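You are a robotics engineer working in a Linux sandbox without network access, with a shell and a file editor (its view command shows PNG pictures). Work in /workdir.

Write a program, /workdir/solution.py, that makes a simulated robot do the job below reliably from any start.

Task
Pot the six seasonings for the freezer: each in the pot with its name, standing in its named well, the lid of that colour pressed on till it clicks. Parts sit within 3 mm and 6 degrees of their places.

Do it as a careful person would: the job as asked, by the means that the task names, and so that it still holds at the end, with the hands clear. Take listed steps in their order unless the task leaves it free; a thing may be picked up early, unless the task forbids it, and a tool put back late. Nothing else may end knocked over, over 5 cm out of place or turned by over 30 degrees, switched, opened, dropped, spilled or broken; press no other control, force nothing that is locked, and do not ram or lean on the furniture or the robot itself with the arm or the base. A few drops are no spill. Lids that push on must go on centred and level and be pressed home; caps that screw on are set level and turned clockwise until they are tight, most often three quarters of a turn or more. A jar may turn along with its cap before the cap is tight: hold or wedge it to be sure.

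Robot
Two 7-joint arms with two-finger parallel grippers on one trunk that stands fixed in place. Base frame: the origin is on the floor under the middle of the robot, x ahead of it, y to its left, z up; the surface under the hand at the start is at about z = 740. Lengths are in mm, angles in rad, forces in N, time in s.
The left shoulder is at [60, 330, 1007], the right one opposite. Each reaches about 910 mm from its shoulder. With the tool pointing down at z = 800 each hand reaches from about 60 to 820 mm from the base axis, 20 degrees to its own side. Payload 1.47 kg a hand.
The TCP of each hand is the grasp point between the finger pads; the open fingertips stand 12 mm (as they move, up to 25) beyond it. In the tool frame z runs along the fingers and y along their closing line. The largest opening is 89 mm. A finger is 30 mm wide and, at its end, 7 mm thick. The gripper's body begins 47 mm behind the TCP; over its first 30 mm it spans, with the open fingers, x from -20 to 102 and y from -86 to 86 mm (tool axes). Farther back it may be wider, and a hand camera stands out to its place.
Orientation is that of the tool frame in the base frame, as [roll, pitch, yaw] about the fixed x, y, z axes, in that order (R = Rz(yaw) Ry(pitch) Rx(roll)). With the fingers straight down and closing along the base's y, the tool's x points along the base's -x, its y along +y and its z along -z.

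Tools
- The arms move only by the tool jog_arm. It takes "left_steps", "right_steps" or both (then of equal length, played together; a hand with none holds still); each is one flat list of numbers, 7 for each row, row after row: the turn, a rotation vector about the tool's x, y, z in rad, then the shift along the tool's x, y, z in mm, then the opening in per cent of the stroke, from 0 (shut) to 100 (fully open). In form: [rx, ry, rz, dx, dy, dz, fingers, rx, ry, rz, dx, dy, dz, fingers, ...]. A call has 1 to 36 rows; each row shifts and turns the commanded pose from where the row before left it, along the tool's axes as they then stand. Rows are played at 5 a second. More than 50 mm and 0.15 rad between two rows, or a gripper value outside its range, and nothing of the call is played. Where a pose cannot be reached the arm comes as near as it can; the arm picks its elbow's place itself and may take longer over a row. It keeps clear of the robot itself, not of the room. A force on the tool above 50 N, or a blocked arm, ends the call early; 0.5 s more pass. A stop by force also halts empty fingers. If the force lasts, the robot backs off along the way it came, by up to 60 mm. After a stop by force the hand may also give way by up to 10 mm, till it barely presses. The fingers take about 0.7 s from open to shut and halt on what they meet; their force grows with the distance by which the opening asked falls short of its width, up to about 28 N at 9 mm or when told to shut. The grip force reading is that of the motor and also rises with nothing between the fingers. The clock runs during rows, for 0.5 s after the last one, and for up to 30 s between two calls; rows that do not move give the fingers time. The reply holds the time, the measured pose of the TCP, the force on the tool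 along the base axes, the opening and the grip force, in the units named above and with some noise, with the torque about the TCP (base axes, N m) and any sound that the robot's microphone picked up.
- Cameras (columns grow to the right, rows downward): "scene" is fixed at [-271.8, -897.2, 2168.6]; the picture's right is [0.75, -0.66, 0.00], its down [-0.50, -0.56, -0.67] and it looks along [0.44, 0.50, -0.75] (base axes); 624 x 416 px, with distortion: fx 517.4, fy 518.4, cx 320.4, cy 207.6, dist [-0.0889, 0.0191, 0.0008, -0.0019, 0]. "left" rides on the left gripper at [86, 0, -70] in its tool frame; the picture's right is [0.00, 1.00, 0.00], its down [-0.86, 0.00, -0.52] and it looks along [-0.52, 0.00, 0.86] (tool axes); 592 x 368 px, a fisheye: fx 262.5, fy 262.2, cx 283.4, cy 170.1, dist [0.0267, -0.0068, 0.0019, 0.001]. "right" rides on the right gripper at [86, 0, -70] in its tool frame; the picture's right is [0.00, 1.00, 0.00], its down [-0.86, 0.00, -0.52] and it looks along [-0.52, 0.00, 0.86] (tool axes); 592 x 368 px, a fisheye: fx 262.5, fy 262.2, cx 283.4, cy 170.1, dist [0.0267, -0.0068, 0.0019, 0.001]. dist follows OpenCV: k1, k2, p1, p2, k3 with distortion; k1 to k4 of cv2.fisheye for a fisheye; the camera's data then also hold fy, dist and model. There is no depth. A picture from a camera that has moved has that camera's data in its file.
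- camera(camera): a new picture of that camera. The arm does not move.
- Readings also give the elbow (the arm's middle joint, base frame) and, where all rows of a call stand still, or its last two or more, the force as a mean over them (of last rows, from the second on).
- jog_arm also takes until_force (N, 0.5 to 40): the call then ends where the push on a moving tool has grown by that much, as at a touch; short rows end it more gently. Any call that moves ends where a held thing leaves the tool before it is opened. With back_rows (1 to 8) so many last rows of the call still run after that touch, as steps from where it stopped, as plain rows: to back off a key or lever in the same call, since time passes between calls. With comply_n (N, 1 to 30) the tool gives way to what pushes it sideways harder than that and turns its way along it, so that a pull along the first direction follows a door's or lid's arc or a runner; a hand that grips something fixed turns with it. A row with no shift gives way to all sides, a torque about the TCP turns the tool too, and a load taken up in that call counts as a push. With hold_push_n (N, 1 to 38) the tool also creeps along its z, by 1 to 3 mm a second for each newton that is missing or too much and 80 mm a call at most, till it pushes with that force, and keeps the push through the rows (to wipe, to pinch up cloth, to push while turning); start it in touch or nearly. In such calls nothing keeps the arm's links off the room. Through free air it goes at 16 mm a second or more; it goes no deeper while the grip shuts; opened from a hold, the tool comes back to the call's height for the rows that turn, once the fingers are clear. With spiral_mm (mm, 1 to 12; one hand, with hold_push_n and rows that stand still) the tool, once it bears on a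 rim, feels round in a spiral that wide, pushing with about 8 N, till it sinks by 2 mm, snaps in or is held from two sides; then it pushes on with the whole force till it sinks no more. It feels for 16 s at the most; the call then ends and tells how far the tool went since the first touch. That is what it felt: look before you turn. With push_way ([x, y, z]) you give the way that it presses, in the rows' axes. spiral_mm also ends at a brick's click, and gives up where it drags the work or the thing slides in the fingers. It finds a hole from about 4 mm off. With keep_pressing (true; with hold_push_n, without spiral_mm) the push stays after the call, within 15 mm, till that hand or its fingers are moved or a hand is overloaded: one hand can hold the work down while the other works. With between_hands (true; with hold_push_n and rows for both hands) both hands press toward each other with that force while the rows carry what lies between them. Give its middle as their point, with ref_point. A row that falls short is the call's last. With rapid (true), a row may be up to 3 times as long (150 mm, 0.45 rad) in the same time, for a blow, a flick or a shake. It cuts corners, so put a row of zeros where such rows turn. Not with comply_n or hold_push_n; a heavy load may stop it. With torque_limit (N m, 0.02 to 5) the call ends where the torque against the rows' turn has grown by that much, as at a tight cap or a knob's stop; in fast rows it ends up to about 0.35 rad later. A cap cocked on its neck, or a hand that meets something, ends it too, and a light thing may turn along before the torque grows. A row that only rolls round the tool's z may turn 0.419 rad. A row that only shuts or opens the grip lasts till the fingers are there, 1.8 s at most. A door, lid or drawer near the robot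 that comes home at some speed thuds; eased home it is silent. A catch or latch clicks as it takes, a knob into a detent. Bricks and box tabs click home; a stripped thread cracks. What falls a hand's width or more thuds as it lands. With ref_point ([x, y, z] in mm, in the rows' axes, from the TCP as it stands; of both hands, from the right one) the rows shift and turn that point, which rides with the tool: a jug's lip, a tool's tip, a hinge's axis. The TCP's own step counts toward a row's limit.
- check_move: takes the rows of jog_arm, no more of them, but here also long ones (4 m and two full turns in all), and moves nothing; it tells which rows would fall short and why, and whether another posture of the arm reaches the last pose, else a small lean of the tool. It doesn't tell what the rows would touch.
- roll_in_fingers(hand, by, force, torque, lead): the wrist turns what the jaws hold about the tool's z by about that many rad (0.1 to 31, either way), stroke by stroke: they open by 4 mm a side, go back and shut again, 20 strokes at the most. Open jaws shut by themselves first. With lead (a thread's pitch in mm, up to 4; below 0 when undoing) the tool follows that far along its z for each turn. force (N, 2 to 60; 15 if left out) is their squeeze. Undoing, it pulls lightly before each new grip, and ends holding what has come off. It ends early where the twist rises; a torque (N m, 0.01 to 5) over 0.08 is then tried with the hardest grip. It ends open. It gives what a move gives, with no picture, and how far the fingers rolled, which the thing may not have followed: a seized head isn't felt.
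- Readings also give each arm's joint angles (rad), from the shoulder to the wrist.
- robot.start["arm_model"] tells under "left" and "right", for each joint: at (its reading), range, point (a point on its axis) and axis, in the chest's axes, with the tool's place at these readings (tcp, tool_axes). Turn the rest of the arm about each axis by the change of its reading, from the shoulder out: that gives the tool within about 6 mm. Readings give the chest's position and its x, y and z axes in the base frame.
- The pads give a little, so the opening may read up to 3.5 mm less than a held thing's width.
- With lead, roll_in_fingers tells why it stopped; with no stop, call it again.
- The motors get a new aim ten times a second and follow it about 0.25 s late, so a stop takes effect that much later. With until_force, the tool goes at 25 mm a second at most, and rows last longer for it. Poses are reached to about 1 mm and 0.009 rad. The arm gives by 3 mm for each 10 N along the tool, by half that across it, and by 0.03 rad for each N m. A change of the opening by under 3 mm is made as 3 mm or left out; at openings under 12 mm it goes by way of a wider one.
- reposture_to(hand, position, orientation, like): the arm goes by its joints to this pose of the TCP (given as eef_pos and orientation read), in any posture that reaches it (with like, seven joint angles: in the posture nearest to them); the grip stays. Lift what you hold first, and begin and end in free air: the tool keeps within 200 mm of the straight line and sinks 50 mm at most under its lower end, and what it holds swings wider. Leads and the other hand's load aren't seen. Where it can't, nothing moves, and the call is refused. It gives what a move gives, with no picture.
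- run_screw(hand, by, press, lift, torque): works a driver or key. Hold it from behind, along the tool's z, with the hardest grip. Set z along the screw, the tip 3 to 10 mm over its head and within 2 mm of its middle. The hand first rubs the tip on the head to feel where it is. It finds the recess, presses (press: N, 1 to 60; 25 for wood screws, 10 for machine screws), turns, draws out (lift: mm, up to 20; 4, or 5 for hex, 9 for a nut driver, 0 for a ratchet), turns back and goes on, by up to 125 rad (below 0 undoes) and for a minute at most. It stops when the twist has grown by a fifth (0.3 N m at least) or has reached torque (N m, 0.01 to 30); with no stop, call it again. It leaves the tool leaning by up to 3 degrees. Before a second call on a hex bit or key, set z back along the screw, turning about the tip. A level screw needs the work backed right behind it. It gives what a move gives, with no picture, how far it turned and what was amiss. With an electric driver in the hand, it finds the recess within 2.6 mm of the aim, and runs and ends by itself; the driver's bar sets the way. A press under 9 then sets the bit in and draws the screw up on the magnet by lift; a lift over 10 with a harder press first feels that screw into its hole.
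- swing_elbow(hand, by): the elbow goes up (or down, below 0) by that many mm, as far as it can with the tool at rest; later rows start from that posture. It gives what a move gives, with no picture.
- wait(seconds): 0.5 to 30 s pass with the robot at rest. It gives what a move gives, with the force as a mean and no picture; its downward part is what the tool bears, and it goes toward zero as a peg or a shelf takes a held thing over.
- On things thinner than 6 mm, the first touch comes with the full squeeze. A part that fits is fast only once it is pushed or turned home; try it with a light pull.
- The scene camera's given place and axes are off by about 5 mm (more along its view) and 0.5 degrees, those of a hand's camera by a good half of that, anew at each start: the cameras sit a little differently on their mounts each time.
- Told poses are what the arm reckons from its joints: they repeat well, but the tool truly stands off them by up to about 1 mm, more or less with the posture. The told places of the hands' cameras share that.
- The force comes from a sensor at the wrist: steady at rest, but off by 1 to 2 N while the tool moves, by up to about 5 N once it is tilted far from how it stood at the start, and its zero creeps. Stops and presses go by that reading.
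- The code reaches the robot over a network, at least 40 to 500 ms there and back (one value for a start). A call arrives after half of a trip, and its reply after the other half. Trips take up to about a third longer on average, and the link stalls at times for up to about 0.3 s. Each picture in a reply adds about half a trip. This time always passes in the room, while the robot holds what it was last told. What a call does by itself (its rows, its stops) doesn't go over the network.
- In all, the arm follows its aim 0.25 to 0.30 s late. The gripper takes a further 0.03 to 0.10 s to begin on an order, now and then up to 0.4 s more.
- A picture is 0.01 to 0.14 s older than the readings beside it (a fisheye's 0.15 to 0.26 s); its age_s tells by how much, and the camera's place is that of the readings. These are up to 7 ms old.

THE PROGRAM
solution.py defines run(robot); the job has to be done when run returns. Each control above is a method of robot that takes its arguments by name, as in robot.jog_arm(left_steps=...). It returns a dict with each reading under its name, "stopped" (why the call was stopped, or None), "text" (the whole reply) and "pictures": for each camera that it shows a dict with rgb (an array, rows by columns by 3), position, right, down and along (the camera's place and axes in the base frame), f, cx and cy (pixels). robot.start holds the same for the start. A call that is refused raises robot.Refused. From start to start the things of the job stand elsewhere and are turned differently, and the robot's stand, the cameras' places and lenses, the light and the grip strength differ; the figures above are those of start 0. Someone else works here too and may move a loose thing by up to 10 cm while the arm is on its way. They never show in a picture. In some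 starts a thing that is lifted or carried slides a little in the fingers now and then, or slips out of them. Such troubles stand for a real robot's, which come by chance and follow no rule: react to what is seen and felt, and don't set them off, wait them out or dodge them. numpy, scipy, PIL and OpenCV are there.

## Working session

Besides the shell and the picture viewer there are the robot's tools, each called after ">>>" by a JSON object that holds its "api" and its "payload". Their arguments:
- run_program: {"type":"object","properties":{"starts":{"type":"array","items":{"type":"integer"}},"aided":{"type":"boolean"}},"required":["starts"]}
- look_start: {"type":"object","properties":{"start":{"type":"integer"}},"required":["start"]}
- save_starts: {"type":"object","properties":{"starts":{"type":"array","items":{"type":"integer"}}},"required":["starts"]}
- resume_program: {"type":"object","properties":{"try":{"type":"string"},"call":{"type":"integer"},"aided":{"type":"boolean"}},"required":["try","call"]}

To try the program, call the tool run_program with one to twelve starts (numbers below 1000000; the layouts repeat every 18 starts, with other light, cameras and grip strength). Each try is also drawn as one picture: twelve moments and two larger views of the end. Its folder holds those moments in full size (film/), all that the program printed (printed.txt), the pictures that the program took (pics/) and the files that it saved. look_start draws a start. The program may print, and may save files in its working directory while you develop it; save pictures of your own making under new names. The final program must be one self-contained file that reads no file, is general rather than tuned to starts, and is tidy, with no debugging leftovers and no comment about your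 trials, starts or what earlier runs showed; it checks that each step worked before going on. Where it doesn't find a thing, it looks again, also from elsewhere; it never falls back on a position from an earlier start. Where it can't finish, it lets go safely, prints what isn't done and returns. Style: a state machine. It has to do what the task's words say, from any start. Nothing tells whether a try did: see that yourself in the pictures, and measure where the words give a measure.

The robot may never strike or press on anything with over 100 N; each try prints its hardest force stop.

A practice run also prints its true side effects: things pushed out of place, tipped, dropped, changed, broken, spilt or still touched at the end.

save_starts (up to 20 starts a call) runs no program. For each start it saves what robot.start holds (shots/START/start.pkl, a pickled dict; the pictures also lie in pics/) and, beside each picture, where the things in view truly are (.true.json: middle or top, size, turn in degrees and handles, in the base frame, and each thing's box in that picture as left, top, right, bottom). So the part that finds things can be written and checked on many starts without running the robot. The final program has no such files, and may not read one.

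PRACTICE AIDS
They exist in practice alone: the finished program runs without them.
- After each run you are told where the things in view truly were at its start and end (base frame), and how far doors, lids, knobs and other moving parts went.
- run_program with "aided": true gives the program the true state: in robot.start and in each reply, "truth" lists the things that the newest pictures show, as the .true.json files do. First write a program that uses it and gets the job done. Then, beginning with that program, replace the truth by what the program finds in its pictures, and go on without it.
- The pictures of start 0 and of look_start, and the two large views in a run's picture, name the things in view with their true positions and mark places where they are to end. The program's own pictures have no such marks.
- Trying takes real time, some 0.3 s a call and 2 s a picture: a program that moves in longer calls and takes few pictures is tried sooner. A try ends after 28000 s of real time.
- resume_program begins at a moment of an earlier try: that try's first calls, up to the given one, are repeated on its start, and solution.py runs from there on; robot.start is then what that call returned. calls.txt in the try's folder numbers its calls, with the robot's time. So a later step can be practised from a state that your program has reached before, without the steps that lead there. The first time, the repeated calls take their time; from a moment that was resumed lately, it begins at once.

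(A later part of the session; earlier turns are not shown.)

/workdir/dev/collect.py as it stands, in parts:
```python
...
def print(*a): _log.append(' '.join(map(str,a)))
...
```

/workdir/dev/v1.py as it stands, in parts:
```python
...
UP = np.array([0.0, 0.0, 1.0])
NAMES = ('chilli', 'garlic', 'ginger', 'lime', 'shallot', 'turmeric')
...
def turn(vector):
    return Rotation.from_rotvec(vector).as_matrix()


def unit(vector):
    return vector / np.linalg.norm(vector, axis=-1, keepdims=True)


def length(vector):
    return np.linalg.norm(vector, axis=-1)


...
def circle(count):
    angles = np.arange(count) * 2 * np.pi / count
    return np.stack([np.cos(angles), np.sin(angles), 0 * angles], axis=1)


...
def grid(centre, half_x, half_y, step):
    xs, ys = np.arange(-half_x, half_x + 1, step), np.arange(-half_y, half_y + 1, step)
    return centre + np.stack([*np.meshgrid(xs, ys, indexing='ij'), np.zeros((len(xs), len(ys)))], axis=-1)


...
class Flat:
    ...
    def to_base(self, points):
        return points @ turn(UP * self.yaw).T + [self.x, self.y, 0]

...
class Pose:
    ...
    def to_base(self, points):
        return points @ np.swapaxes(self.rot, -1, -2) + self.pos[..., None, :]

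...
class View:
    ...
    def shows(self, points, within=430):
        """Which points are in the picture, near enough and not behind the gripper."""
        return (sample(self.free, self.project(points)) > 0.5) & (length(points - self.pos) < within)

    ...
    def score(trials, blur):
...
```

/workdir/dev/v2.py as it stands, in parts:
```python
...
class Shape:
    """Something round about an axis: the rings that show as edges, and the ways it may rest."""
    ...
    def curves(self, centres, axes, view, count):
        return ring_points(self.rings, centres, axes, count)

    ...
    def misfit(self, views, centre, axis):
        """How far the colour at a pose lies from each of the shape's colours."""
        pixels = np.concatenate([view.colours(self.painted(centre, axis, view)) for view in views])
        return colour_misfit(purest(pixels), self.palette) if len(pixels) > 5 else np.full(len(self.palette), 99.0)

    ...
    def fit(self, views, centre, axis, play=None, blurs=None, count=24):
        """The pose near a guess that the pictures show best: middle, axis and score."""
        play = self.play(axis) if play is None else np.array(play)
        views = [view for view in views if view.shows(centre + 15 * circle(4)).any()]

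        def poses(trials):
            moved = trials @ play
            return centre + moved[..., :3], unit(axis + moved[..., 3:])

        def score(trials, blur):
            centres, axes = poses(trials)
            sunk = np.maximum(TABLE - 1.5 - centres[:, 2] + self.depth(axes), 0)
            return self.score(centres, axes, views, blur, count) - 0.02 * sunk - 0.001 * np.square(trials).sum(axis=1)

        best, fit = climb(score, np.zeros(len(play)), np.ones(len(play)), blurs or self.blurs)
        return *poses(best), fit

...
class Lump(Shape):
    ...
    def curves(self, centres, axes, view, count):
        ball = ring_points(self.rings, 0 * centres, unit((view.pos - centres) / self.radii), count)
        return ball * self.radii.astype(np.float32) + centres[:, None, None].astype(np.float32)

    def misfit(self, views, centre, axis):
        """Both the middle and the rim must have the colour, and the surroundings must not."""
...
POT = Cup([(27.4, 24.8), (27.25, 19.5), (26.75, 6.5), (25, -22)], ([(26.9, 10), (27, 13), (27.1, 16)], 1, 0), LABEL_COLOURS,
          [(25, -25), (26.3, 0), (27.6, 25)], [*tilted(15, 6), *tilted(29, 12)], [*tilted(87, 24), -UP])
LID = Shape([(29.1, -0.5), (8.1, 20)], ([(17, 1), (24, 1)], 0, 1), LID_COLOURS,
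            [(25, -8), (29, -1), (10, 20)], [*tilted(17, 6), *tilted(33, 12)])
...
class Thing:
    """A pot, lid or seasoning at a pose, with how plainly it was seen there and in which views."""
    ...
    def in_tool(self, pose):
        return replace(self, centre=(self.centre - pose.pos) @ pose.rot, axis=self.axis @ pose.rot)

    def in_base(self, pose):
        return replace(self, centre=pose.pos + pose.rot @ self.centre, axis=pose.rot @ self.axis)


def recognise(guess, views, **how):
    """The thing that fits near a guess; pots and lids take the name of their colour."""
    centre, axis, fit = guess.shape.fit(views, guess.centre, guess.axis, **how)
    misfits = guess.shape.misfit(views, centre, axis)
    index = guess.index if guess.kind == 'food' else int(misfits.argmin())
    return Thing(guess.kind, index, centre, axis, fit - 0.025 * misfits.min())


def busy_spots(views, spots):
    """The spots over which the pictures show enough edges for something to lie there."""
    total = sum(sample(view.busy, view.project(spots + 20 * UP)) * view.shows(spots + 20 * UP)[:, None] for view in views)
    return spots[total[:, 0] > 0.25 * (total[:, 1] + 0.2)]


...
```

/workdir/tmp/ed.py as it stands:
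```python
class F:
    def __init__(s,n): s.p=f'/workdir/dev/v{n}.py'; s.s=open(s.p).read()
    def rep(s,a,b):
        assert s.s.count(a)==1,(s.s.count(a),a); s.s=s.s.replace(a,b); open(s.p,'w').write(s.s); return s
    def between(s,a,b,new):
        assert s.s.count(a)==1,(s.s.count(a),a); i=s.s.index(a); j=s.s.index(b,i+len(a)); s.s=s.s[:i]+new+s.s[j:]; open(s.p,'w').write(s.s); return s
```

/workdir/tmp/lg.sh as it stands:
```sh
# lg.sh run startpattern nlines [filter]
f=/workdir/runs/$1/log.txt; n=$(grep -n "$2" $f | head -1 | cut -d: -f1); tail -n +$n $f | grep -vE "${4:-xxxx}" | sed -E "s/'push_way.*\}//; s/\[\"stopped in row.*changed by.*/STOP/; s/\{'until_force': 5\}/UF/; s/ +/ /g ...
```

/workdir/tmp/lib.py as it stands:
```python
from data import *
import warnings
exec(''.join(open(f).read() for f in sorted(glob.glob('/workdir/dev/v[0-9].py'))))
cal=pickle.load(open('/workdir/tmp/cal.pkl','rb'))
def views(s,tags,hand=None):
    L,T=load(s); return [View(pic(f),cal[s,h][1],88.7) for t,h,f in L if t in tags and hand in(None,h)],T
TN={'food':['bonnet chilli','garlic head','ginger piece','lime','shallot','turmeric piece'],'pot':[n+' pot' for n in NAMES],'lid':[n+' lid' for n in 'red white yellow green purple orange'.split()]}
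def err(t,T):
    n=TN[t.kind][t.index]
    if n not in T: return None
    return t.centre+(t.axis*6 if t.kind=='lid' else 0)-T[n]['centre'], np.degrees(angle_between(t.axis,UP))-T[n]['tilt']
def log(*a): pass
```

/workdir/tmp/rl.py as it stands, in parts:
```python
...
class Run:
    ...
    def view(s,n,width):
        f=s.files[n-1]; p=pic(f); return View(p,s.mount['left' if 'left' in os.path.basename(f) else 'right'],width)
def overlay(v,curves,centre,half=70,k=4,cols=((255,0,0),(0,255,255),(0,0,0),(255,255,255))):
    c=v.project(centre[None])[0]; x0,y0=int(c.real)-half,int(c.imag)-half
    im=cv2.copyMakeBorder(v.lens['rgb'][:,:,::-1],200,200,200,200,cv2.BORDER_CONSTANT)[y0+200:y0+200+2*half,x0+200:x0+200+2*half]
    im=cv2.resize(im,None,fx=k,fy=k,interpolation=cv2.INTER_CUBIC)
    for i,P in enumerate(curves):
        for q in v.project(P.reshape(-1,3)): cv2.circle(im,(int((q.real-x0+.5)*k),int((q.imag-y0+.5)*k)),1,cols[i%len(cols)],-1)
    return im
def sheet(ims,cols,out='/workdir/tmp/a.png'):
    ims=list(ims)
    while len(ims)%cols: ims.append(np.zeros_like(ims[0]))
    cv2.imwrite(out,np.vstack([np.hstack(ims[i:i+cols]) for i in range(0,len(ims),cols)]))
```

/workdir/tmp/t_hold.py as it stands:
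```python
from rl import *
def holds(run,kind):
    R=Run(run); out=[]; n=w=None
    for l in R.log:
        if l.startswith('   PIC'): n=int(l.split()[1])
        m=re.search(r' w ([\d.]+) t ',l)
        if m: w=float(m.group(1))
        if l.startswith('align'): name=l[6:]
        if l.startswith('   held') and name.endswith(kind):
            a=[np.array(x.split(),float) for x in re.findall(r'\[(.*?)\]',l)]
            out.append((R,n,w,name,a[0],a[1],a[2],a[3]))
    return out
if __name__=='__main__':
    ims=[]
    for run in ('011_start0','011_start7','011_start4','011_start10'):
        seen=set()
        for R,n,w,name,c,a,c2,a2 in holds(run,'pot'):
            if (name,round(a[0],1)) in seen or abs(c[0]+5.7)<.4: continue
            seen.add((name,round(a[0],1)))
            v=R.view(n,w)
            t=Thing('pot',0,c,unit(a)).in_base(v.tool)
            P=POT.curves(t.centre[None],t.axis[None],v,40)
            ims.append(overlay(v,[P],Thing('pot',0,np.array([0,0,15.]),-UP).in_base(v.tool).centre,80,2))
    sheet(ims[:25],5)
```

View /workdir/tmp/a.png

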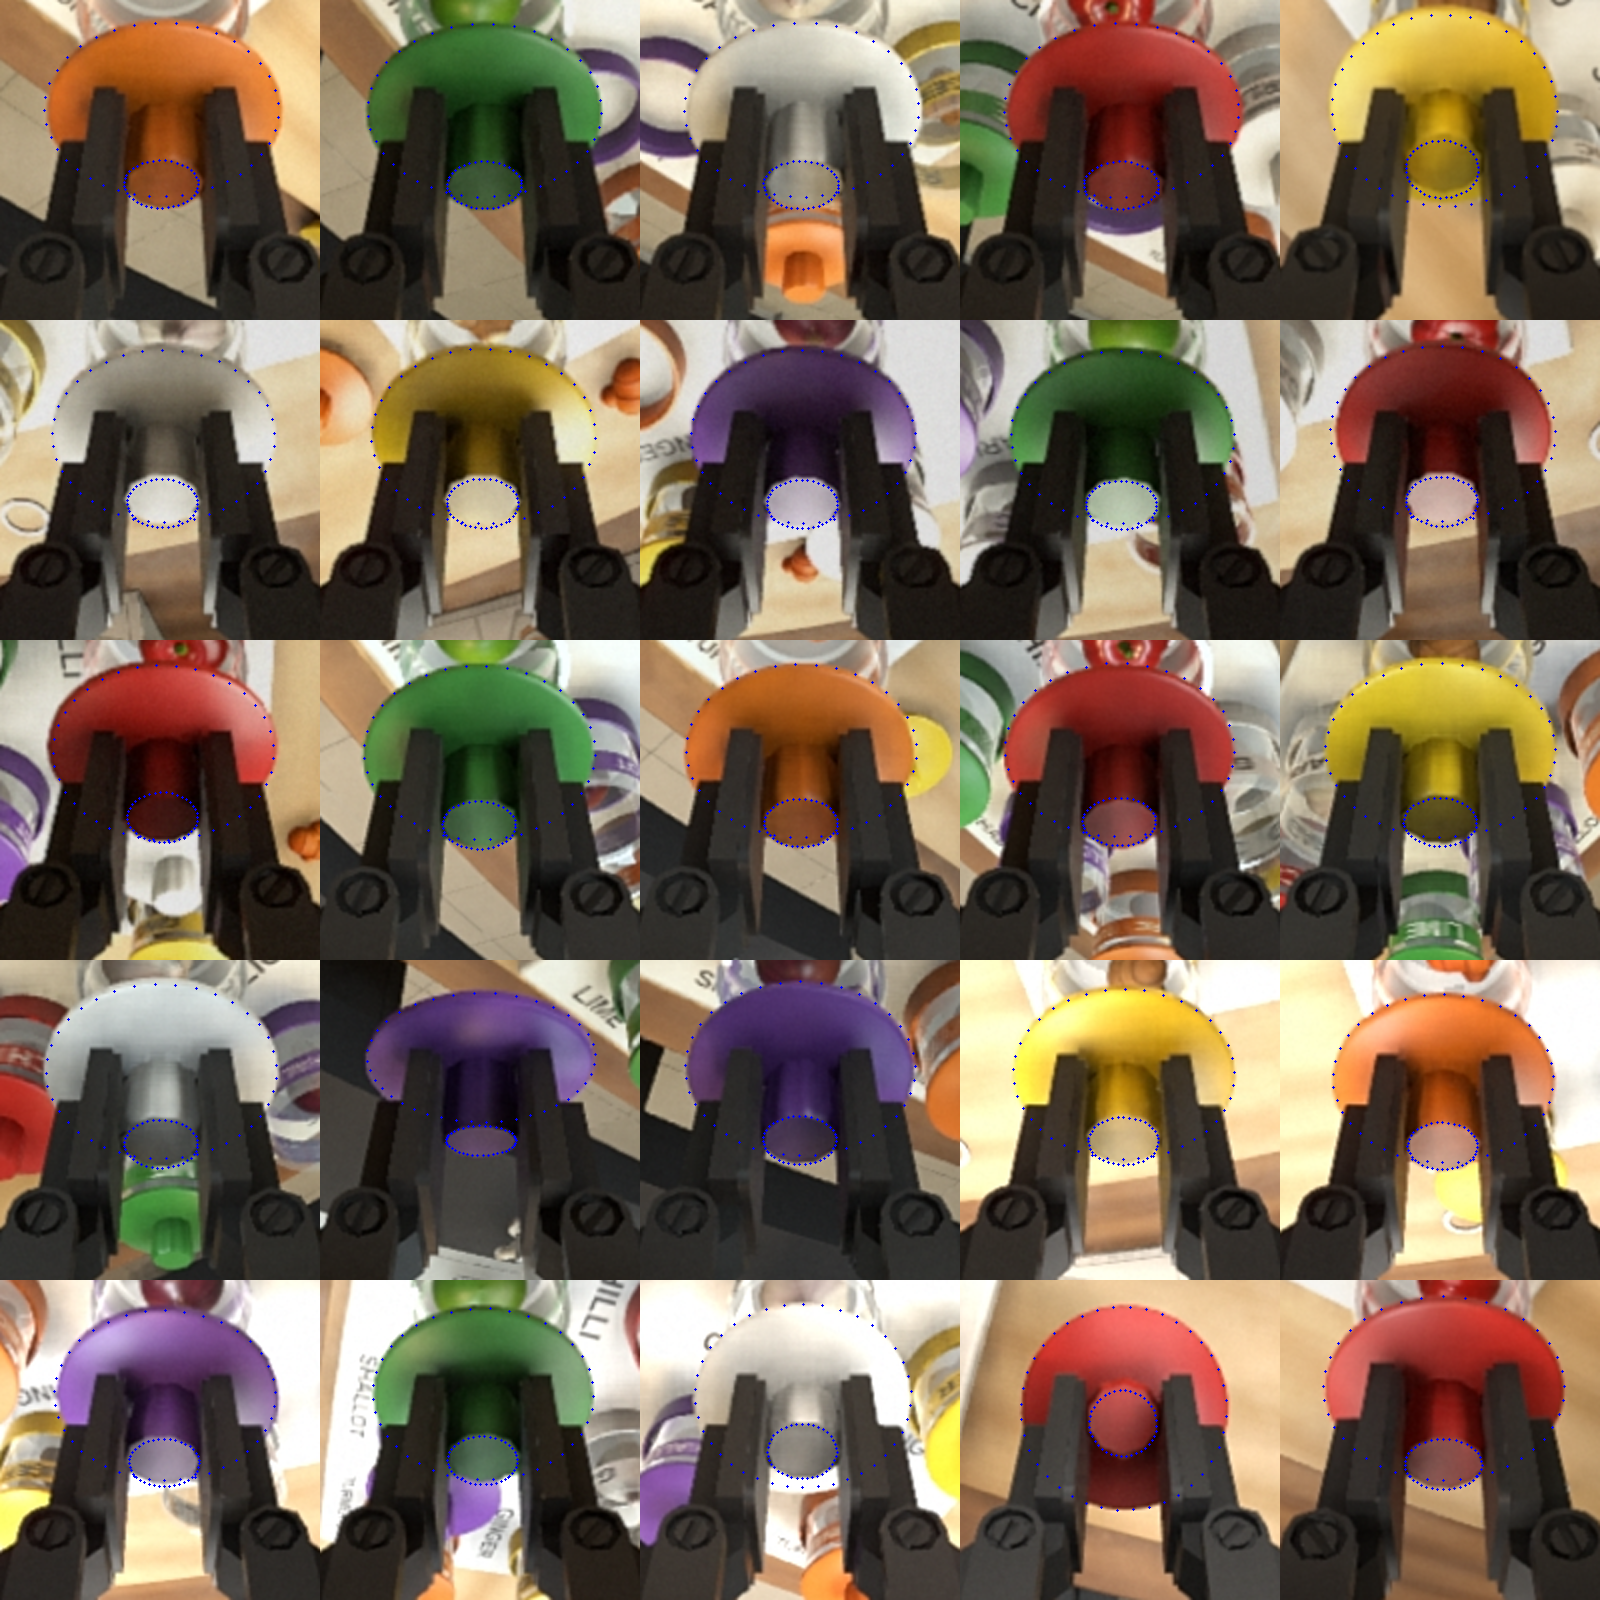

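```bash
cd /workdir/tmp && python - <<'E'
from ed import F
F(2).rep("LID = Shape([(29.1, -0.5), (8.1, 20)]","LID = Shape([(29.2, -0.8), (8.2, 19.7)]")
F(2).rep('''def busy_spots(''','''def in_fingers(held, view):
    """A held pot or lid as the picture shows it, in the tool frame, where it can only slide and pitch."""
    shape, tool = held.shape, view.tool

    def fitted(centre, axis):
        play = np.block([[np.diag([1.5, 0.4, 1.5]) @ tool.rot.T, np.zeros((3, 3))], [np.zeros(3), 0.05 * np.cross(tool.rot[:, 1], axis)]])
        centre, axis, fit = shape.fit([view], centre, axis, play, count=40)
        return replace(held, centre=centre, axis=axis, quality=fit).in_tool(tool)

    shifts = grid(np.zeros(3), 15, 30, 1.5).reshape(-1, 3)[:, [0, 2, 1]]
    pitched = turn(np.radians(np.arange(-36, 37, 6))[:, None] * [0, 1, 0]) @ held.axis
    centres = tool.to_base(np.repeat(held.centre + shifts, len(pitched), axis=0))
    axes = np.tile(pitched, (len(shifts), 1)) @ tool.rot.T
    scores = shape.score(centres, axes, [view], 2.5, 24)
    guess = held.in_base(tool)
    best = fitted(guess.centre, guess.axis)
    least = best.quality + 0.08
    for _ in range(6):
        top = scores.argmax()
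        other = fitted(centres[top], axes[top])
        if other.quality > max(least, best.quality):
            best = other
        scores[length(centres - centres[top]) < 5] = -1
    return best


def busy_spots(''')
E
cat > t_hold2.py <<'E'
from t_hold import *
for kind in ('pot','lid'):
  for run in ('011_start0','011_start7','011_start4','011_start10'):
    seen=set()
    for R,n,w,name,c,a,c2,a2 in holds(run,kind):
        if (name,round(a[0],1)) in seen and kind=='pot': continue
        seen.add((name,round(a[0],1)))
        v=R.view(n,w); t0=time.time()
        h=Thing(kind,NAMES.index(name.split()[0]),c,unit(a)); s=in_fingers(h,v); b=s.in_base(v.tool)
        print(run[4:],name,w,c,round(np.degrees(np.arctan2(a[0],-a[2]))),'d',s.centre-c,round(np.degrees(np.arctan2(s.axis[0],-s.axis[2])-np.arctan2(a[0],-a[2])),1),'q',round(s.quality,2),s.shape.misfit([v],b.centre,b.axis).round(0).astype(int),round(time.time()-t0,1))
E
python t_hold2.py
```

```text
start0 chilli pot 53.6 [ 0.67  0.   20.74] 0 d [-0.41  0.12  0.62] 0.1 q 0.49 [  0 117  52 135 103  12] 0.5
start0 ginger pot 53.6 [-0.01  0.   20.66] 0 d [ 0.99 -0.11 -1.16] -0.4 q 0.43 [ 44  44   0  46 140  16] 0.5
start0 shallot pot 53.3 [ 0.32  0.   20.83] 0 d [ 0.21  0.71 -0.59] -0.3 q 0.48 [47 64 58 58  4 53] 0.5
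start0 shallot pot 53.3 [-5.89  0.34 27.49] 5 d [ 5.77  0.42 -6.74] -4.4 q 0.44 [54 66 62 62  7 58] 0.5
start0 turmeric pot 53.3 [-0.16 -0.   20.36] 0 d [ 0.58  0.74 -0.04] 0.2 q 0.49 [ 13 119  27 148 200   0] 0.5
start0 lime pot 53.6 [ 0.06  0.   20.93] 0 d [ 0.59  0.11 -0.67] 0.0 q 0.49 [95 58 37  1 94 71] 0.5
start0 garlic pot 53.6 [ 4.89  0.   20.27] -12 d [-1.46  0.58  0.31] 0.3 q 0.41 [28  3 14 17 24 17] 0.5
start7 garlic pot 53.3 [ 0.03 -0.   20.09] 0 d [-0.84  0.84  0.43] 1.2 q 0.45 [35  0 27 24 30 32] 0.5
start7 chilli pot 53.3 [-0.57 -0.   21.02] 0 d [-1.01  0.94 -0.82] 0.2 q 0.52 [  2  85  42 100  66  12] 0.5
start7 shallot pot 53.3 [ 0.22 -0.   20.72] 0 d [0.11 0.86 0.38] 0.2 q 0.48 [62 55 69 77  4 61] 0.5
start7 turmeric pot 52.8 [-0.53  0.   21.4 ] 0 d [-0.35  0.82  0.26] 0.6 q 0.47 [ 22 157  33 187 267   1] 0.5
start7 ginger pot 53.6 [-5.36  0.   20.51] 12 d [ 0.39  0.82 -0.13] 0.4 q 0.51 [ 62  74   0  70 206  22] 0.5
start7 lime pot 53.6 [24.34 -0.   -0.81] -87 d [1.31 0.53 0.29] -2.7 q 0.25 [42 31 21  4 42 32] 0.5
start7 lime pot 53.3 [-0.56  0.   20.65] 0 d [0.83 0.76 0.51] 0.3 q 0.49 [151 128  62   2 150 113] 0.4
start4 turmeric pot 53.5 [ 0.11 -0.   21.28] 0 d [-0.04 -0.62  0.36] 0.1 q 0.56 [ 18 185  44 214 289   4] 0.4
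start4 chilli pot 53.5 [ 0.73 -0.   20.3 ] 0 d [-0.27 -0.78  0.63] 0.4 q 0.48 [  0 134  58 151 115  14] 0.4
start4 lime pot 53.3 [-0.63 -0.   20.43] 0 d [ 0.61 -0.69  1.  ] -0.3 q 0.53 [115  82  46   1 115  88] 0.4
start4 shallot pot 53.3 [ 0.23  0.   20.1 ] 0 d [-0.7  -0.58  0.75] -1.2 q 0.58 [63 81 79 85  4 69] 0.4
start4 garlic pot 53.5 [-0.35 -0.   20.42] 0 d [-1.46 -0.61 -0.03] -1.3 q 0.44 [34  0 28 26 28 32] 0.4
start4 ginger pot 53.3 [-10.75  -0.    17.71] 26 d [-0.08 -0.27  0.09] 1.0 q 0.42 [99 99 99 99 99 99] 0.4
start10 lime pot 53.2 [ 0.51  0.   21.04] 0 d [-0.35  0.55 -0.35] 0.3 q 0.49 [119  90  46   1 117  83] 0.4
start10 turmeric pot 50.8 [ 0.01 -0.   20.51] 0 d [ -4.06  -0.82 -19.76] -17.9 q 0.32 [ 12 112  26 140 190   0] 0.4
start10 chilli pot 53.2 [-0.51  0.   21.02] 0 d [-0.14  0.58 -0.18] -0.6 q 0.46 [  0 109  48 121  97  12] 0.5
start10 shallot pot 53.5 [ 0.39  0.   21.17] 0 d [-0.49  0.94  0.58] -0.4 q 0.5 [83 83 90 95 10 83] 0.5
start10 garlic pot 53.5 [ 4.76 -0.   19.83] -12 d [-1.28  0.2   1.1 ] -0.5 q 0.41 [33  1 23 27 21 27] 0.5
start10 ginger pot 53.5 [ 5.94  0.   20.21] -12 d [-0.    0.74 -0.08] -0.2 q 0.45 [108 121   2  94 308  45] 0.5
start0 turmeric lid 19.3 [-0.3  -0.   28.44] 0 d [-0.  0. -0.] -0.0 q -0.0 [ 21 185  50 165 209   1] 0.1
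start0 lime lid 19.6 [-0.51  0.   28.41] 0 d [ 0.62  0.67 -0.86] -0.9 q 0.64 [128 107  34   1 136  81] 0.2
start0 garlic lid 19.3 [ 0.07 -0.   27.88] 0 d [-0.  0. -0.] -0.0 q -0.0 [56  2 37 36 57 46] 0.1
start0 chilli lid 19.6 [-0.05 -0.   27.9 ] 0 d [-0.  0. -0.] -0.0 q -0.0 [  1 202  83 148 136  22] 0.1
start0 ginger lid 19.6 [-0.96  0.   30.16] 8 d [ 1.94  0.03 -0.03] -0.5 q 0.63 [ 96 143   4 101 228  28] 0.3
start7 garlic lid 19.5 [-0.74 -0.   28.4 ] 0 d [ 1.41  0.26 -0.49] 0.1 q 0.73 [59  0 50 40 58 48] 0.3
start7 ginger lid 18.7 [-0.11 -0.   27.53] 1 d [0.63 0.28 1.31] -2.2 q 0.64 [ 70  88   5  63 166  20] 0.2
start7 shallot lid 19.5 [-0.53 -0.   27.87] 0 d [ 0.75  0.21 -0.57] 1.0 q 0.7 [42 55 52 53  5 47] 0.2
start7 lime lid 19.2 [-0.86 -0.   27.93] 0 d [ 0.82 -0.01 -0.11] -0.2 q 0.76 [ 96  70  26   3 110  58] 0.2
start7 chilli lid 18.7 [ 0.81 -0.   27.45] 0 d [-1.54  0.08  2.12] 1.3 q 0.69 [  2 120  55  93  82  16] 0.2
start7 chilli lid 19.5 [-0.64  0.12 29.79] 1 d [ 5.19  0.07 -3.06] -9.6 q 0.67 [  0 232  95 169 153  25] 0.2
start4 lime lid 19.2 [ 0.1   0.   27.06] 0 d [ 0.1  -0.51 -0.56] 1.8 q 0.75 [141 129  40   1 147  93] 0.2
start4 turmeric lid 19.2 [ 0.06  0.   27.81] 0 d [-0.  0. -0.] -0.0 q -0.0 [ 20 152  41 141 183   1] 0.1
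start4 chilli lid 18.7 [ 0.18 -0.   28.03] 0 d [-0.34 -0.42 -0.51] -0.6 q 0.71 [  1 196  82 145 130  23] 0.2
start4 ginger lid 19.7 [ 0.16 -0.   27.92] 0 d [ 1.66 -0.26 -0.09] -2.2 q 0.71 [129 156   0  84 238  50] 0.2
start4 garlic lid 19.7 [ 0.39 -0.   27.18] 0 d [-0.  0. -0.] -0.0 q -0.0 [63  2 52 41 51 56] 0.1
start4 shallot lid 19.2 [ 1.64 -0.   31.4 ] -16 d [-0.  0. -0.] -0.0 q -0.0 [77 90 79 87  2 82] 0.1
start4 shallot lid 19.2 [ 0.49  0.   28.22] 0 d [-0.93 -0.32  1.31] -2.0 q 0.71 [ 74 103  77  79   1  82] 0.2
start10 ginger lid 19.2 [ 0.49  0.   27.53] 0 d [ 0.13  0.55 -0.11] 1.3 q 0.81 [136 179   1 111 268  49] 0.2
start10 turmeric lid 19.6 [-0.57  0.   26.99] 0 d [ 0.15  0.32 -1.29] 1.6 q 0.8 [ 20 221  62 201 234   1] 0.2
start10 shallot lid 19.2 [ 0.35  0.   27.18] 0 d [0.79 0.79 0.26] -0.8 q 0.74 [100 123 109 129   2 116] 0.2
start10 lime lid 19.6 [ 0.53  0.   27.46] 1 d [-0.05  0.36  0.57] 0.5 q 0.85 [116  88  29   2 126  72] 0.2
start10 garlic lid 19.2 [-1.28 -0.   29.57] 8 d [-0.62  0.22 -0.35] 2.8 q 0.67 [67  1 58 50 57 57] 0.2
start10 chilli lid 19.6 [-6.59  0.   33.59] 33 d [0.54 0.46 0.19] 1.1 q 0.82 [  1 268 114 213 171  33] 0.2
start10 chilli lid 19.6 [ 0.32 -0.   27.42] 0 d [-1.08  0.19  1.2 ] -0.3 q 0.75 [  0 236  95 177 162  24] 0.1
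```

```bash
cd /workdir/tmp && python - <<'E'
from ed import F
F(2).rep("view.shows(centre + 15 * circle(4)).any()","view.shows(centre + 22 * circle(8)).any()")
E
cat > t_x.py <<'E'
from rl import *
R=Run('011_start10'); v=R.view(23,50.8)
ims=[]
for c,p in (([-4.06,-.8,.75],-.31),([0,0,-2],0),([0,0,-5],0),([0,0,-8],0)):
    g=Thing('pot',5,np.array(c,float),unit(np.array([p,0,-1.]))).in_base(v.tool)
    x,y,z=v.tool.rot.T
    print(POT.score(g.centre[None],g.axis[None],[v],0,40),POT.score(g.centre[None],g.axis[None],[v],2.5,40))
    play = [[*(0.4 * y), 0, 0, 0], [*(1 * x), 0, 0, 0], [*(1 * z), 0, 0, 0], [0, 0, 0, *(0.02 * np.cross(y, g.axis))]]
    s=recognise(g,[v],play=play,count=40); t=s.in_tool(v.tool); print(s.quality,t.centre,t.axis)
    ims.append(overlay(v,[POT.curves(g.centre[None],g.axis[None],v,40)],Thing('pot',0,np.array([0,0,-2.]),-UP).in_base(v.tool).centre,100,3))
sheet(ims,2)
E
python t_x.py
```

```text
[0.3] [0.19]
0.30975012177973266 [-4.05 -0.84  0.73] [-0.31  0.   -0.95]
[0.02] [0.05]
0.1345216008077441 [-0.2   0.64  0.46] [-0.01  0.   -1.  ]
[0.02] [0.06]
0.24829372798802307 [-0.88  1.13 -8.69] [-0.1   0.   -0.99]
[0.06] [0.06]
0.2629364495642461 [-0.73  1.16 -8.82] [-0.1   0.   -0.99]
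```

View /workdir/tmp/a.png

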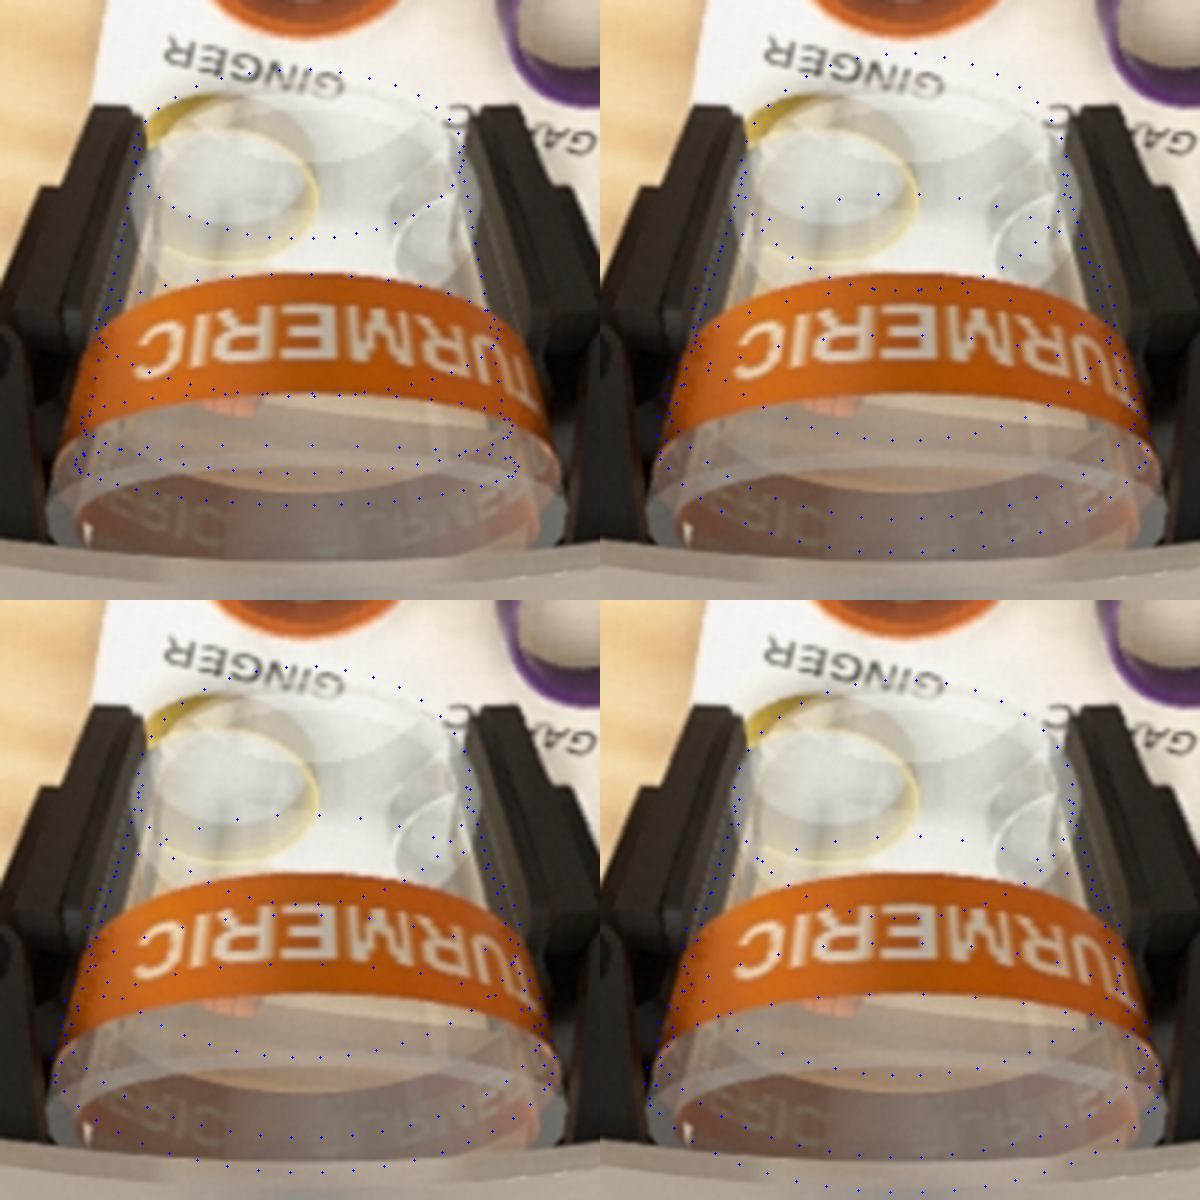

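```bash
cd /workdir && grep -nE "22[0-9]\.[0-9]|23[0-3]\.[0-9]" runs/011_start7/calls.txt | cut -c1-160 | head -12; cat > solution.py <<'E'
import numpy as np
def run(robot):
    def show(r):
        print({k: r[k] for k in ('t','left_eef_pos','left_orientation','left_contact_force','left_width','stopped')}); print([l for l in r['text'].split('\n') if not l.startswith(('left','right','chest','t:'))])
    show(robot.start)
    r = robot.jog_arm(left_steps=[0,0,0,0,0,0,0]*4, hold_push_n=10, spiral_mm=4); show(r)
    r = robot.jog_arm(left_steps=[0,0,0,0,0,0,77]*2); show(r)
    r = robot.jog_arm(left_steps=[0,0,0,0,0,-40,77]*2); show(r)
    robot.camera(camera='left')
E
```

```text
151:151 220.1 s check_move
152:152 224.4 s jog_arm
153:153 224.7 s camera
154:154 225.7 s check_move
155:155 226.0 s check_move
156:156 227.3 s jog_arm
157:157 231.1 s jog_arm
158:158 232.5 s jog_arm
159:159 232.9 s check_move
160:160 233.1 s check_move
```

>>> {"api": "resume_program", "payload": {"try": "011_start7", "call": 157, "aided": true}}

```text
start 7: the program ran to its end; ended at 238 s after 4 calls; force stops 0; side effects: none; picture: runs/012_start7/film.png
truly, at the start (base frame, mm): cold rack middle [513.0, -4.0, 768.0], turned -88.0 degrees; chilli pot middle [565.0, 190.0, 777.0], turned -7.0 degrees; garlic head middle [688.0, 18.0, 769.0], turned -91.0 degrees; ginger pot middle [469.0, 199.0, 777.0], turned 125.0 degrees; garlic pot middle [404.0, 421.0, 777.0], turned 143.0 degrees; ginger piece middle [677.0, 74.0, 761.0], turned -36.0 degrees; lime pot middle [343.0, 295.0, 766.0], turned 89.0 degrees; shallot pot middle [564.0, 370.0, 777.0], turned -1.0 degrees; bonnet chilli middle [690.0, 210.0, 766.0], turned 91.0 degrees; shallot middle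 [677.0, 152.0, 768.0], turned 11.0 degrees; turmeric pot middle [652.0, 370.0, 777.0], turned -125.0 degrees; turmeric piece middle [646.0, -53.0, 760.0], turned -22.0 degrees; lime middle [690.0, -229.0, 769.0], turned -11.0 degrees; red lid middle [456.0, -335.0, 766.0], turned 31.0 degrees; yellow lid middle [422.0, -220.0, 766.0], turned 165.0 degrees; green lid middle [484.0, -457.0, 760.0], turned 65.0 degrees
truly, at the end (base frame, mm): cold rack middle [513.0, -4.0, 768.0], turned -88.0 degrees; chilli pot middle [561.0, 86.0, 793.0], turned 7.0 degrees; garlic head middle [688.0, 18.0, 769.0], turned -91.0 degrees; ginger pot middle [469.0, 199.0, 777.0], turned 125.0 degrees; garlic pot middle [565.0, -2.0, 793.0], turned 96.0 degrees; ginger piece middle [677.0, 74.0, 761.0], turned -36.0 degrees; lime pot middle [343.0, 295.0, 766.0], turned 89.0 degrees; shallot pot middle [471.0, -6.0, 793.0], turned -46.0 degrees; bonnet chilli middle [690.0, 210.0, 766.0], turned 91.0 degrees; shallot middle [677.0, 152.0, 768.0], turned 12.0 degrees; turmeric pot middle [475.0, -94.0, 793.0], turned -170.0 degrees; turmeric piece middle [646.0, -53.0, 760.0], turned -22.0 degrees; lime middle [690.0, -229.0, 769.0], turned -11.0 degrees; red lid middle [456.0, -336.0, 766.0], turned 31.0 degrees; yellow lid middle [422.0, -220.0, 766.0], turned 165.0 degrees; green lid middle [484.0, -457.0, 760.0], turned 65.0 degrees
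{'t': 231.1, 'left_eef_pos': [475.4, -94.9, 825.9], 'left_orientation': [-3.138, -0.019, -1.569], 'left_contact_force': [0.4, 1.7, -0.2], 'left_width': 52.8, 'stopped': "stopped in row 7 (left hand): the force on the tool changed by as much as was asked; the commanded pose now lies on the row's line, as far along as the tool got"}
["stopped in row 7 (left hand): the force on the tool changed by as much as was asked; the commanded pose now lies on the row's line, as far along as the tool got"]
{'t': 234.2, 'left_eef_pos': [473.8, -94.7, 814.6], 'left_orientation': [-3.129, -0.015, -1.572], 'left_contact_force': [0.4, 1.1, 0.9], 'left_width': 52.8, 'stopped': 'stopped in row 4 (left hand): it sank and bears again, or is held from two sides; the commanded pose is now the measured one'}
['the left tool went since the first touch: [-1.4, 0.2, -10.9]', 'stopped in row 4 (left hand): it sank and bears again, or is held from two sides; the commanded pose is now the measured one']
{'t': 235.6, 'left_eef_pos': [473.8, -94.7, 814.5], 'left_orientation': [-3.129, -0.015, -1.572], 'left_contact_force': [0.3, 0.1, -0.2], 'left_width': 68.9, 'stopped': None}
[]
{'t': 237.0, 'left_eef_pos': [473.2, -93.3, 894.9], 'left_orientation': [-3.129, -0.017, -1.572], 'left_contact_force': [0.2, 0.4, 0.2], 'left_width': 68.9, 'stopped': None}
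[]
```

```bash
cd /workdir && bash tmp/lg.sh 011_start7 '^align chilli lid' 42 | cut -c1-300; echo; for s in 0 4 7 10; do grep -A3 -E "^lower.*lid" runs/011_start$s/log.txt | grep -E "touched" | tr '\n' ' '; echo; grep -A3 -E "^press" runs/011_start$s/log.txt | grep hold_push | sed -E "s/'push_way.*\}//" | cut -c1-250; done
```

```text
align chilli lid
 PIC 85 cpu 101
 held [ 0.81 -0. 27.45] [-0. 0. -1.] -> [-0.64 0.12 29.79] [ 0.02 -0. -1. ] chilli lid [561.9 85.9 861.1] tilt 2 q 0.64 <err [ 0.7 -0.1 -0.9] tilt 1> [ 2. 121. 55. 93. 83. 16.]
 rack [517.87 -3.28 2.44] 0.56
 pot off [-1.25 0.36 0. ] chilli pot [559.8 87. 793. ] tilt 0 q 1.00 <err [-1.2 -0. 0. ] tilt 0>
 jog right 2 {} [559.88 86.87 885. ] err [-0.18 0.13 1.1 ] F [0.3, 0.4, -0.2] w 18.7 t 788.4 []
lower chilli lid
 jog right 10 UF [559.88 86.87 842.79] err [0.62 0.13 8.91] F [0.3, 0.3, 0.0] w 19.5 t 791.4 STOP
 touched True high 1.9
press chilli lid
 jog right 4 {'hold_push_n': 28, [560.5 87. 851.7] err [ 2.3 1.1 -0.4] F [-7.2, -7.4, 26.2] w 19.5 t 793.1 []
 jog right 4 {'hold_push_n': 33, [562.8 88.1 851.3] err [ 0.8 0.2 -0.2] F [-9.1, -8.6, 32.3] w 19.5 t 794.7 []
 jog right 4 {'hold_push_n': 38, [563.6 88.3 851.1] err [ 0.3 0.3 -0.1] F [-11.5, -10.6, 37.8] w 19.5 t 796.3 []
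!! the lid did not click
recover chilli lid
 jog right 2 {} [563.9 88.6 890. ] err [ -3. -1.3 -30. ] F [0.3, 0.6, -0.1] w 19.5 t 797.6 []
 jog right 2 {} [563.9 88.6 890. ] err [-0.1 0.4 1.5] F [0.2, 0.4, 0.0] w 19.5 t 799.0 []
carry chilli lid
 plan 0.7 True [560.96 86.56 849.79] [-0. 0.02 -1. ] 2.26
 jog right 11 {} [560.96 86.56 890. ] err [ 0.04 -0.06 -0.3 ] F [0.2, 0.6, -0.1] w 19.5 t 802.6 []
align chilli lid
 PIC 86 cpu 102
 held [-0.64 0.12 29.79] [ 0.02 -0. -1. ] -> [ 4.64 0.15 27.03] [-0.17 -0. -0.99] chilli lid [561.5 91.4 863.2] tilt 11 q 0.66 <err [-0.4 1.3 1. ] tilt 9> [ 0. 231. 94. 168. 153. 25.]
 rack [518.82 -3.22 3.03] 0.52
 pot off [1.5 1.21 0. ] chilli pot [562.6 88.3 793. ] tilt 0 q 1.00 <err [0.6 1.3 0. ] tilt 0>
 jog right 3 {} [562.46 88.35 885. ] err [-0.26 -0.45 -0.3 ] F [0.2, 0.0, 0.1] w 19.5 t 805.5 []
lower chilli lid
 jog right 10 UF [562.46 88.35 840.43] err [-0.46 -0.45 9.37] F [0.3, 0.3, 1.8] w 19.5 t 808.7 STOP
 touched True high 2.4
press chilli lid
 jog right 4 {'hold_push_n': 28, [562. 87.9 849.8] err [ 0.1 1.5 -2. ] F [-8.2, -5.9, 25.4] w 19.5 t 810.5 ['heard: snap']
release chilli lid
 jog right 2 {} [562.1 89.4 847.8] err [-0.2 0. 0.5] F [0.2, 0.1, 0.1] w 34.8 t 812.9 []
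 jog right 2 {} [562.1 89.4 890. ] err [ 0.2 -1.8 -18.5] F [0.0, 0.1, 0.2] w 34.8 t 814.1 []
 jog right 2 {} [562.1 89.4 890. ] err [0. 0.6 0.3] F [0.1, 0.2, 0.3] w 34.8 t 815.3 []
verify chilli lid
 PIC 87 cpu 102
 verify chilli lid [561.6 87.2 821.6] tilt 2 q 0.76 <err [-0.4 1.4 1.6] tilt 0> [0.45 0.06 1.65] [ 0. 262. 105. 197. 181. 26.]
choose chilli lid
inspect None
finish None
 jog right 15 {} [ 370. -480. 1000.] err [2.4 2. 7.6] F [0.2, 0.4, 0.1] w 34.8 t 821.1 []

   touched True high 1.0    touched True high 3.2    touched True high 1.8    touched True high 0.9    touched True high 2.3 
   jog right 4 {'hold_push_n': 28,  [448.2 -46.3 849.4] err [ 1.4  1.8 -1.2] F [-9.9, -6.7, 27.0] w 19.3 t 469.4 ['heard: snap']
   jog right 4 {'hold_push_n': 28,  [440.3 128.3 850.1] err [ 1.6  1.9 -2.6] F [-6.7, -6.7, 24.9] w 19.3 t 496.0 ['heard: snap']
   jog right 4 {'hold_push_n': 28,  [538.6  43.3 849.7] err [ 1.8  2.5 -1.7] F [-8.9, -4.3, 25.1] w 19.3 t 522.8 ['heard: snap']
   jog right 4 {'hold_push_n': 28,  [536.1 131.4 848.8] err [ 0.8  2.1 -1.3] F [-9.3, -8.0, 24.8] w 19.6 t 549.3 ['heard: snap']
   jog left 4 {'hold_push_n': 28,  [543.7 -38.7 851.8] err [ 1.2 -0.7 -2. ] F [-8.8, 7.7, 26.1] w 19.6 t 581.6 ['heard: snap']
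   touched True high 2.8    touched True high 2.2    touched True high 2.3    touched True high 1.8    touched True high 1.0    touched True high 0.0    touched True high 1.9 
   jog right 4 {'hold_push_n': 28,  [394.5  14.1 849.3] err [ 1.5  2.1 -2. ] F [-9.1, -7.1, 28.4] w 18.7 t 509.5 ['heard: snap']
   jog right 4 {'hold_push_n': 28,  [ 398.6 -159.6  850. ] err [ 1.6  1.2 -2.8] F [-9.5, -3.6, 26.7] w 19.2 t 538.9 ['heard: snap']
   jog right 4 {'hold_push_n': 28,  [488.8  16.6 849.7] err [ 1.7  1.6 -2.9] F [-6.5, -5.4, 25.0] w 18.7 t 569.1 ['heard: snap']
   jog right 4 {'hold_push_n': 28,  [ 490.9 -158.1  849.6] err [ 1.6  0.1 -2.4] F [-8.4, -4.9, 25.5] w 19.7 t 633.1 ['heard: snap']
   jog right 4 {'hold_push_n': 28,  [490.5 -70.8 848.2] err [ 0.3  0.6 -1.8] F [-10.7, -4.3, 27.1] w 19.7 t 663.6 ['heard: snap']
   jog right 4 {'hold_push_n': 28,  [397.7 -71.5 851.4] err [ 2.   1.2 -4. ] F [-6.1, -4.5, 23.0] w 18.7 t 721.9 ['heard: snap']
   touched True high 3.1    touched True high 2.2    touched True high 2.5    touched True high 2.9    touched True high 1.9    touched True high 2.4 
   jog right 4 {'hold_push_n': 28,  [564.7  -1.7 851. ] err [ 0.7  1.5 -2.4] F [-8.0, -3.9, 24.7] w 19.2 t 666.0 ['heard: snap']
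   jog right 4 {'hold_push_n': 28,  [569.1 -89.8 850.3] err [ 0.8  1.2 -2.2] F [-9.9, -3.1, 25.5] w 19.2 t 696.5 ['heard: snap']
   jog right 4 {'hold_push_n': 28,  [472.1  -6.1 849.8] err [ 0.3  1.7 -2.7] F [-7.4, -3.4, 24.7] w 19.5 t 727.2 ['heard: snap']
   jog right 4 {'hold_push_n': 28,  [467.2  82.3 850.6] err [ 0.7  1.7 -2.9] F [-6.3, -6.6, 24.6] w 19.2 t 761.3 ['heard: snap']
   jog right 4 {'hold_push_n': 28,  [560.5  87.  851.7] err [ 2.3  1.1 -0.4] F [-7.2, -7.4, 26.2] w 19.5 t 793.1 []
   jog right 4 {'hold_push_n': 33,  [562.8  88.1 851.3] err [ 0.8  0.2 -0.2] F [-9.1, -8.6, 32.3] w 19.5 t 794.7 []
   jog right 4 {'hold_push_n': 38,  [563.6  88.3 851.1] err [ 0.3  0.3 -0.1] F [-11.5, -10.6, 37.8] w 19.5 t 796.3 []
   jog right 4 {'hold_push_n': 28,  [562.   87.9 849.8] err [ 0.1  1.5 -2. ] F [-8.2, -5.9, 25.4] w 19.5 t 810.5 ['heard: snap']
   touched True high 3.1    touched True high 2.7    touched True high 1.9    touched True high 2.7    touched True high 2.1    touched True high 0.8    touched True high 2.0 
   jog right 4 {'hold_push_n': 28,  [591.9   1.  850.3] err [ 1.1  1.7 -2.6] F [-8.2, -4.9, 24.2] w 19.2 t 446.8 ['heard: snap']
   jog right 4 {'hold_push_n': 28,  [495.9   3.6 848.5] err [ 1.7  1.1 -2.5] F [-6.6, -5.7, 25.6] w 19.6 t 471.6 ['heard: snap']
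   jog right 4 {'hold_push_n': 28,  [496.9  91.9 849.3] err [ 2.2  0.9 -2.3] F [-6.8, -6.6, 24.8] w 18.9 t 500.8 ['heard: snap']
   jog right 4 {'hold_push_n': 28,  [499.1 178.6 850.6] err [ 1.   2.1 -2. ] F [-5.3, -6.4, 23.9] w 19.6 t 527.8 ['heard: snap']
   jog right 4 {'hold_push_n': 28,  [588.2  87.6 851. ] err [ 1.8  2.2 -2.2] F [-7.5, -4.9, 23.3] w 19.2 t 560.4 ['heard: snap']
   jog left 4 {'hold_push_n': 28,  [592.1 178.1 850.5] err [ 2.2 -0.3 -2.5] F [-7.6, 1.3, 26.4] w 19.6 t 617.6 ['heard: snap']
```

```bash
cd /workdir && grep -nE " 79[01]\.[0-9]" runs/011_start7/calls.txt | cut -c1-160 | head -12; cat > solution.py <<'E'
import numpy as np
from scipy.spatial.transform import Rotation
def run(robot):
    def show(r):
        print([r[k] for k in ('t','right_eef_pos','right_orientation','right_contact_force','right_torque','right_width')],[l[:100] for l in r['text'].split('\n') if not l.startswith(('left','right','chest','t:'))])
    show(robot.start)
    R=Rotation.from_euler('xyz',robot.start['right_orientation']).as_matrix()
    way=(np.array([0,0,-1.])@R).tolist()
    for f in (10,20,28,33):
        r = robot.jog_arm(right_steps=[0,0,0,0,0,0,0]*4, hold_push_n=f, comply_n=1.5, push_way=way); show(r)
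        if 'snap' in r['text']: break
E
```

```text
579:579 791.4 s jog_arm
```

>>> {"api": "resume_program", "payload": {"try": "011_start7", "call": 579}}

```text
start 7: the program ran to its end; ended at 795 s after 4 calls; force stops 0; side effects: fp lid chilli is still touched; picture: runs/013_start7/film.png
truly, at the start (base frame, mm): cold rack middle [513.0, -4.0, 768.0], turned -88.0 degrees; chilli pot middle [565.0, 190.0, 777.0], turned -7.0 degrees; garlic head middle [688.0, 18.0, 769.0], turned -91.0 degrees; ginger pot middle [469.0, 199.0, 777.0], turned 125.0 degrees; garlic pot middle [404.0, 421.0, 777.0], turned 143.0 degrees; ginger piece middle [677.0, 74.0, 761.0], turned -36.0 degrees; lime pot middle [343.0, 295.0, 766.0], turned 89.0 degrees; shallot pot middle [564.0, 370.0, 777.0], turned -1.0 degrees; bonnet chilli middle [690.0, 210.0, 766.0], turned 91.0 degrees; shallot middle [677.0, 152.0, 768.0], turned 11.0 degrees; turmeric pot middle [652.0, 370.0, 777.0], turned -125.0 degrees; turmeric piece middle [646.0, -53.0, 760.0], turned -22.0 degrees; lime middle [690.0, -229.0, 769.0], turned -11.0 degrees; red lid middle [456.0, -335.0, 766.0], turned 31.0 degrees; yellow lid middle [422.0, -220.0, 766.0], turned 165.0 degrees; green lid middle [484.0, -457.0, 760.0], turned 65.0 degrees
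truly, at the end (base frame, mm): cold rack middle [514.0, -4.0, 768.0], turned -88.0 degrees; chilli pot middle [562.0, 87.0, 793.0], turned 8.0 degrees; garlic head middle [564.0, 1.0, 789.0], turned -84.0 degrees; ginger pot middle [570.0, -89.0, 793.0], turned 110.0 degrees; garlic pot middle [566.0, -1.0, 793.0], turned 98.0 degrees; ginger piece middle [564.0, -87.0, 785.0], turned 0.0 degrees; lime pot middle [468.0, 83.0, 793.0], turned -38.0 degrees; shallot pot middle [472.0, -5.0, 793.0], turned -48.0 degrees; shallot middle [470.0, -1.0, 788.0], turned -11.0 degrees; turmeric pot middle [591.0, 182.0, 777.0], turned -140.0 degrees; turmeric piece middle [646.0, -53.0, 760.0], turned -22.0 degrees; lime middle [467.0, 78.0, 788.0], turned 18.0 degrees; red lid middle [561.0, 87.0, 829.0], turned 78.0 degrees; yellow lid middle [570.0, -89.0, 826.0], turned 164.0 degrees; green lid middle [468.0, 83.0, 826.0], turned 124.0 degrees; white lid middle [566.0, -1.0, 826.0], turned -36.0 degrees
[788.8, [560.1, 86.5, 854.8], [-3.141, -0.019, 2.88], [0.1, 0.7, 0.0], [-0.08, 0.02, 0.02], 19.5] ['stopped in row 7 (right hand): the force on the tool changed by as much as was asked; the commanded ']
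[790.4, [561.7, 87.3, 853.1], [-3.14, -0.021, 2.878], [-0.4, -0.9, 9.7], [-0.21, 0.13, 0.02], 19.5] []
[792.1, [562.1, 87.3, 852.9], [3.138, -0.016, 2.88], [-1.8, -2.3, 19.3], [-0.31, 0.18, 0.04], 19.5] []
[793.7, [561.9, 87.1, 851.9], [3.129, -0.009, 2.88], [-1.1, -1.3, 26.0], [-0.27, 0.16, 0.03], 19.5] []
[795.3, [562.1, 86.9, 851.2], [3.127, -0.009, 2.88], [-1.7, -1.5, 31.6], [-0.35, 0.23, 0.04], 19.5] []
```

```bash
cd /workdir && cat > solution.py <<'E'
import numpy as np
from scipy.spatial.transform import Rotation
def run(robot):
    def show(r):
        print([r[k] for k in ('t','right_eef_pos','right_orientation','right_contact_force','right_torque','right_width')],[l[:100] for l in r['text'].split('\n') if not l.startswith(('left','right','chest','t:'))])
    def look():
        r=robot.camera(camera='right'); print([{k:t[k] for k in t if k!='box'} for t in r['truth'] if t['name'] in('red lid','chilli pot','bonnet chilli')])
    show(robot.start); look()
    R=Rotation.from_euler('xyz',robot.start['right_orientation']).as_matrix()
    way=(np.array([0,0,-1.])@R).tolist()
    for f in (10,28):
        r = robot.jog_arm(right_steps=[0,0,0,0,0,0,0]*4, hold_push_n=f, comply_n=1.5, push_way=way); show(r); look()
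    r = robot.jog_arm(right_steps=[0,0,0,0,0,0,0]*4, hold_push_n=30, spiral_mm=2, push_way=way); show(r); look()
E
```

```text
(no output)
```

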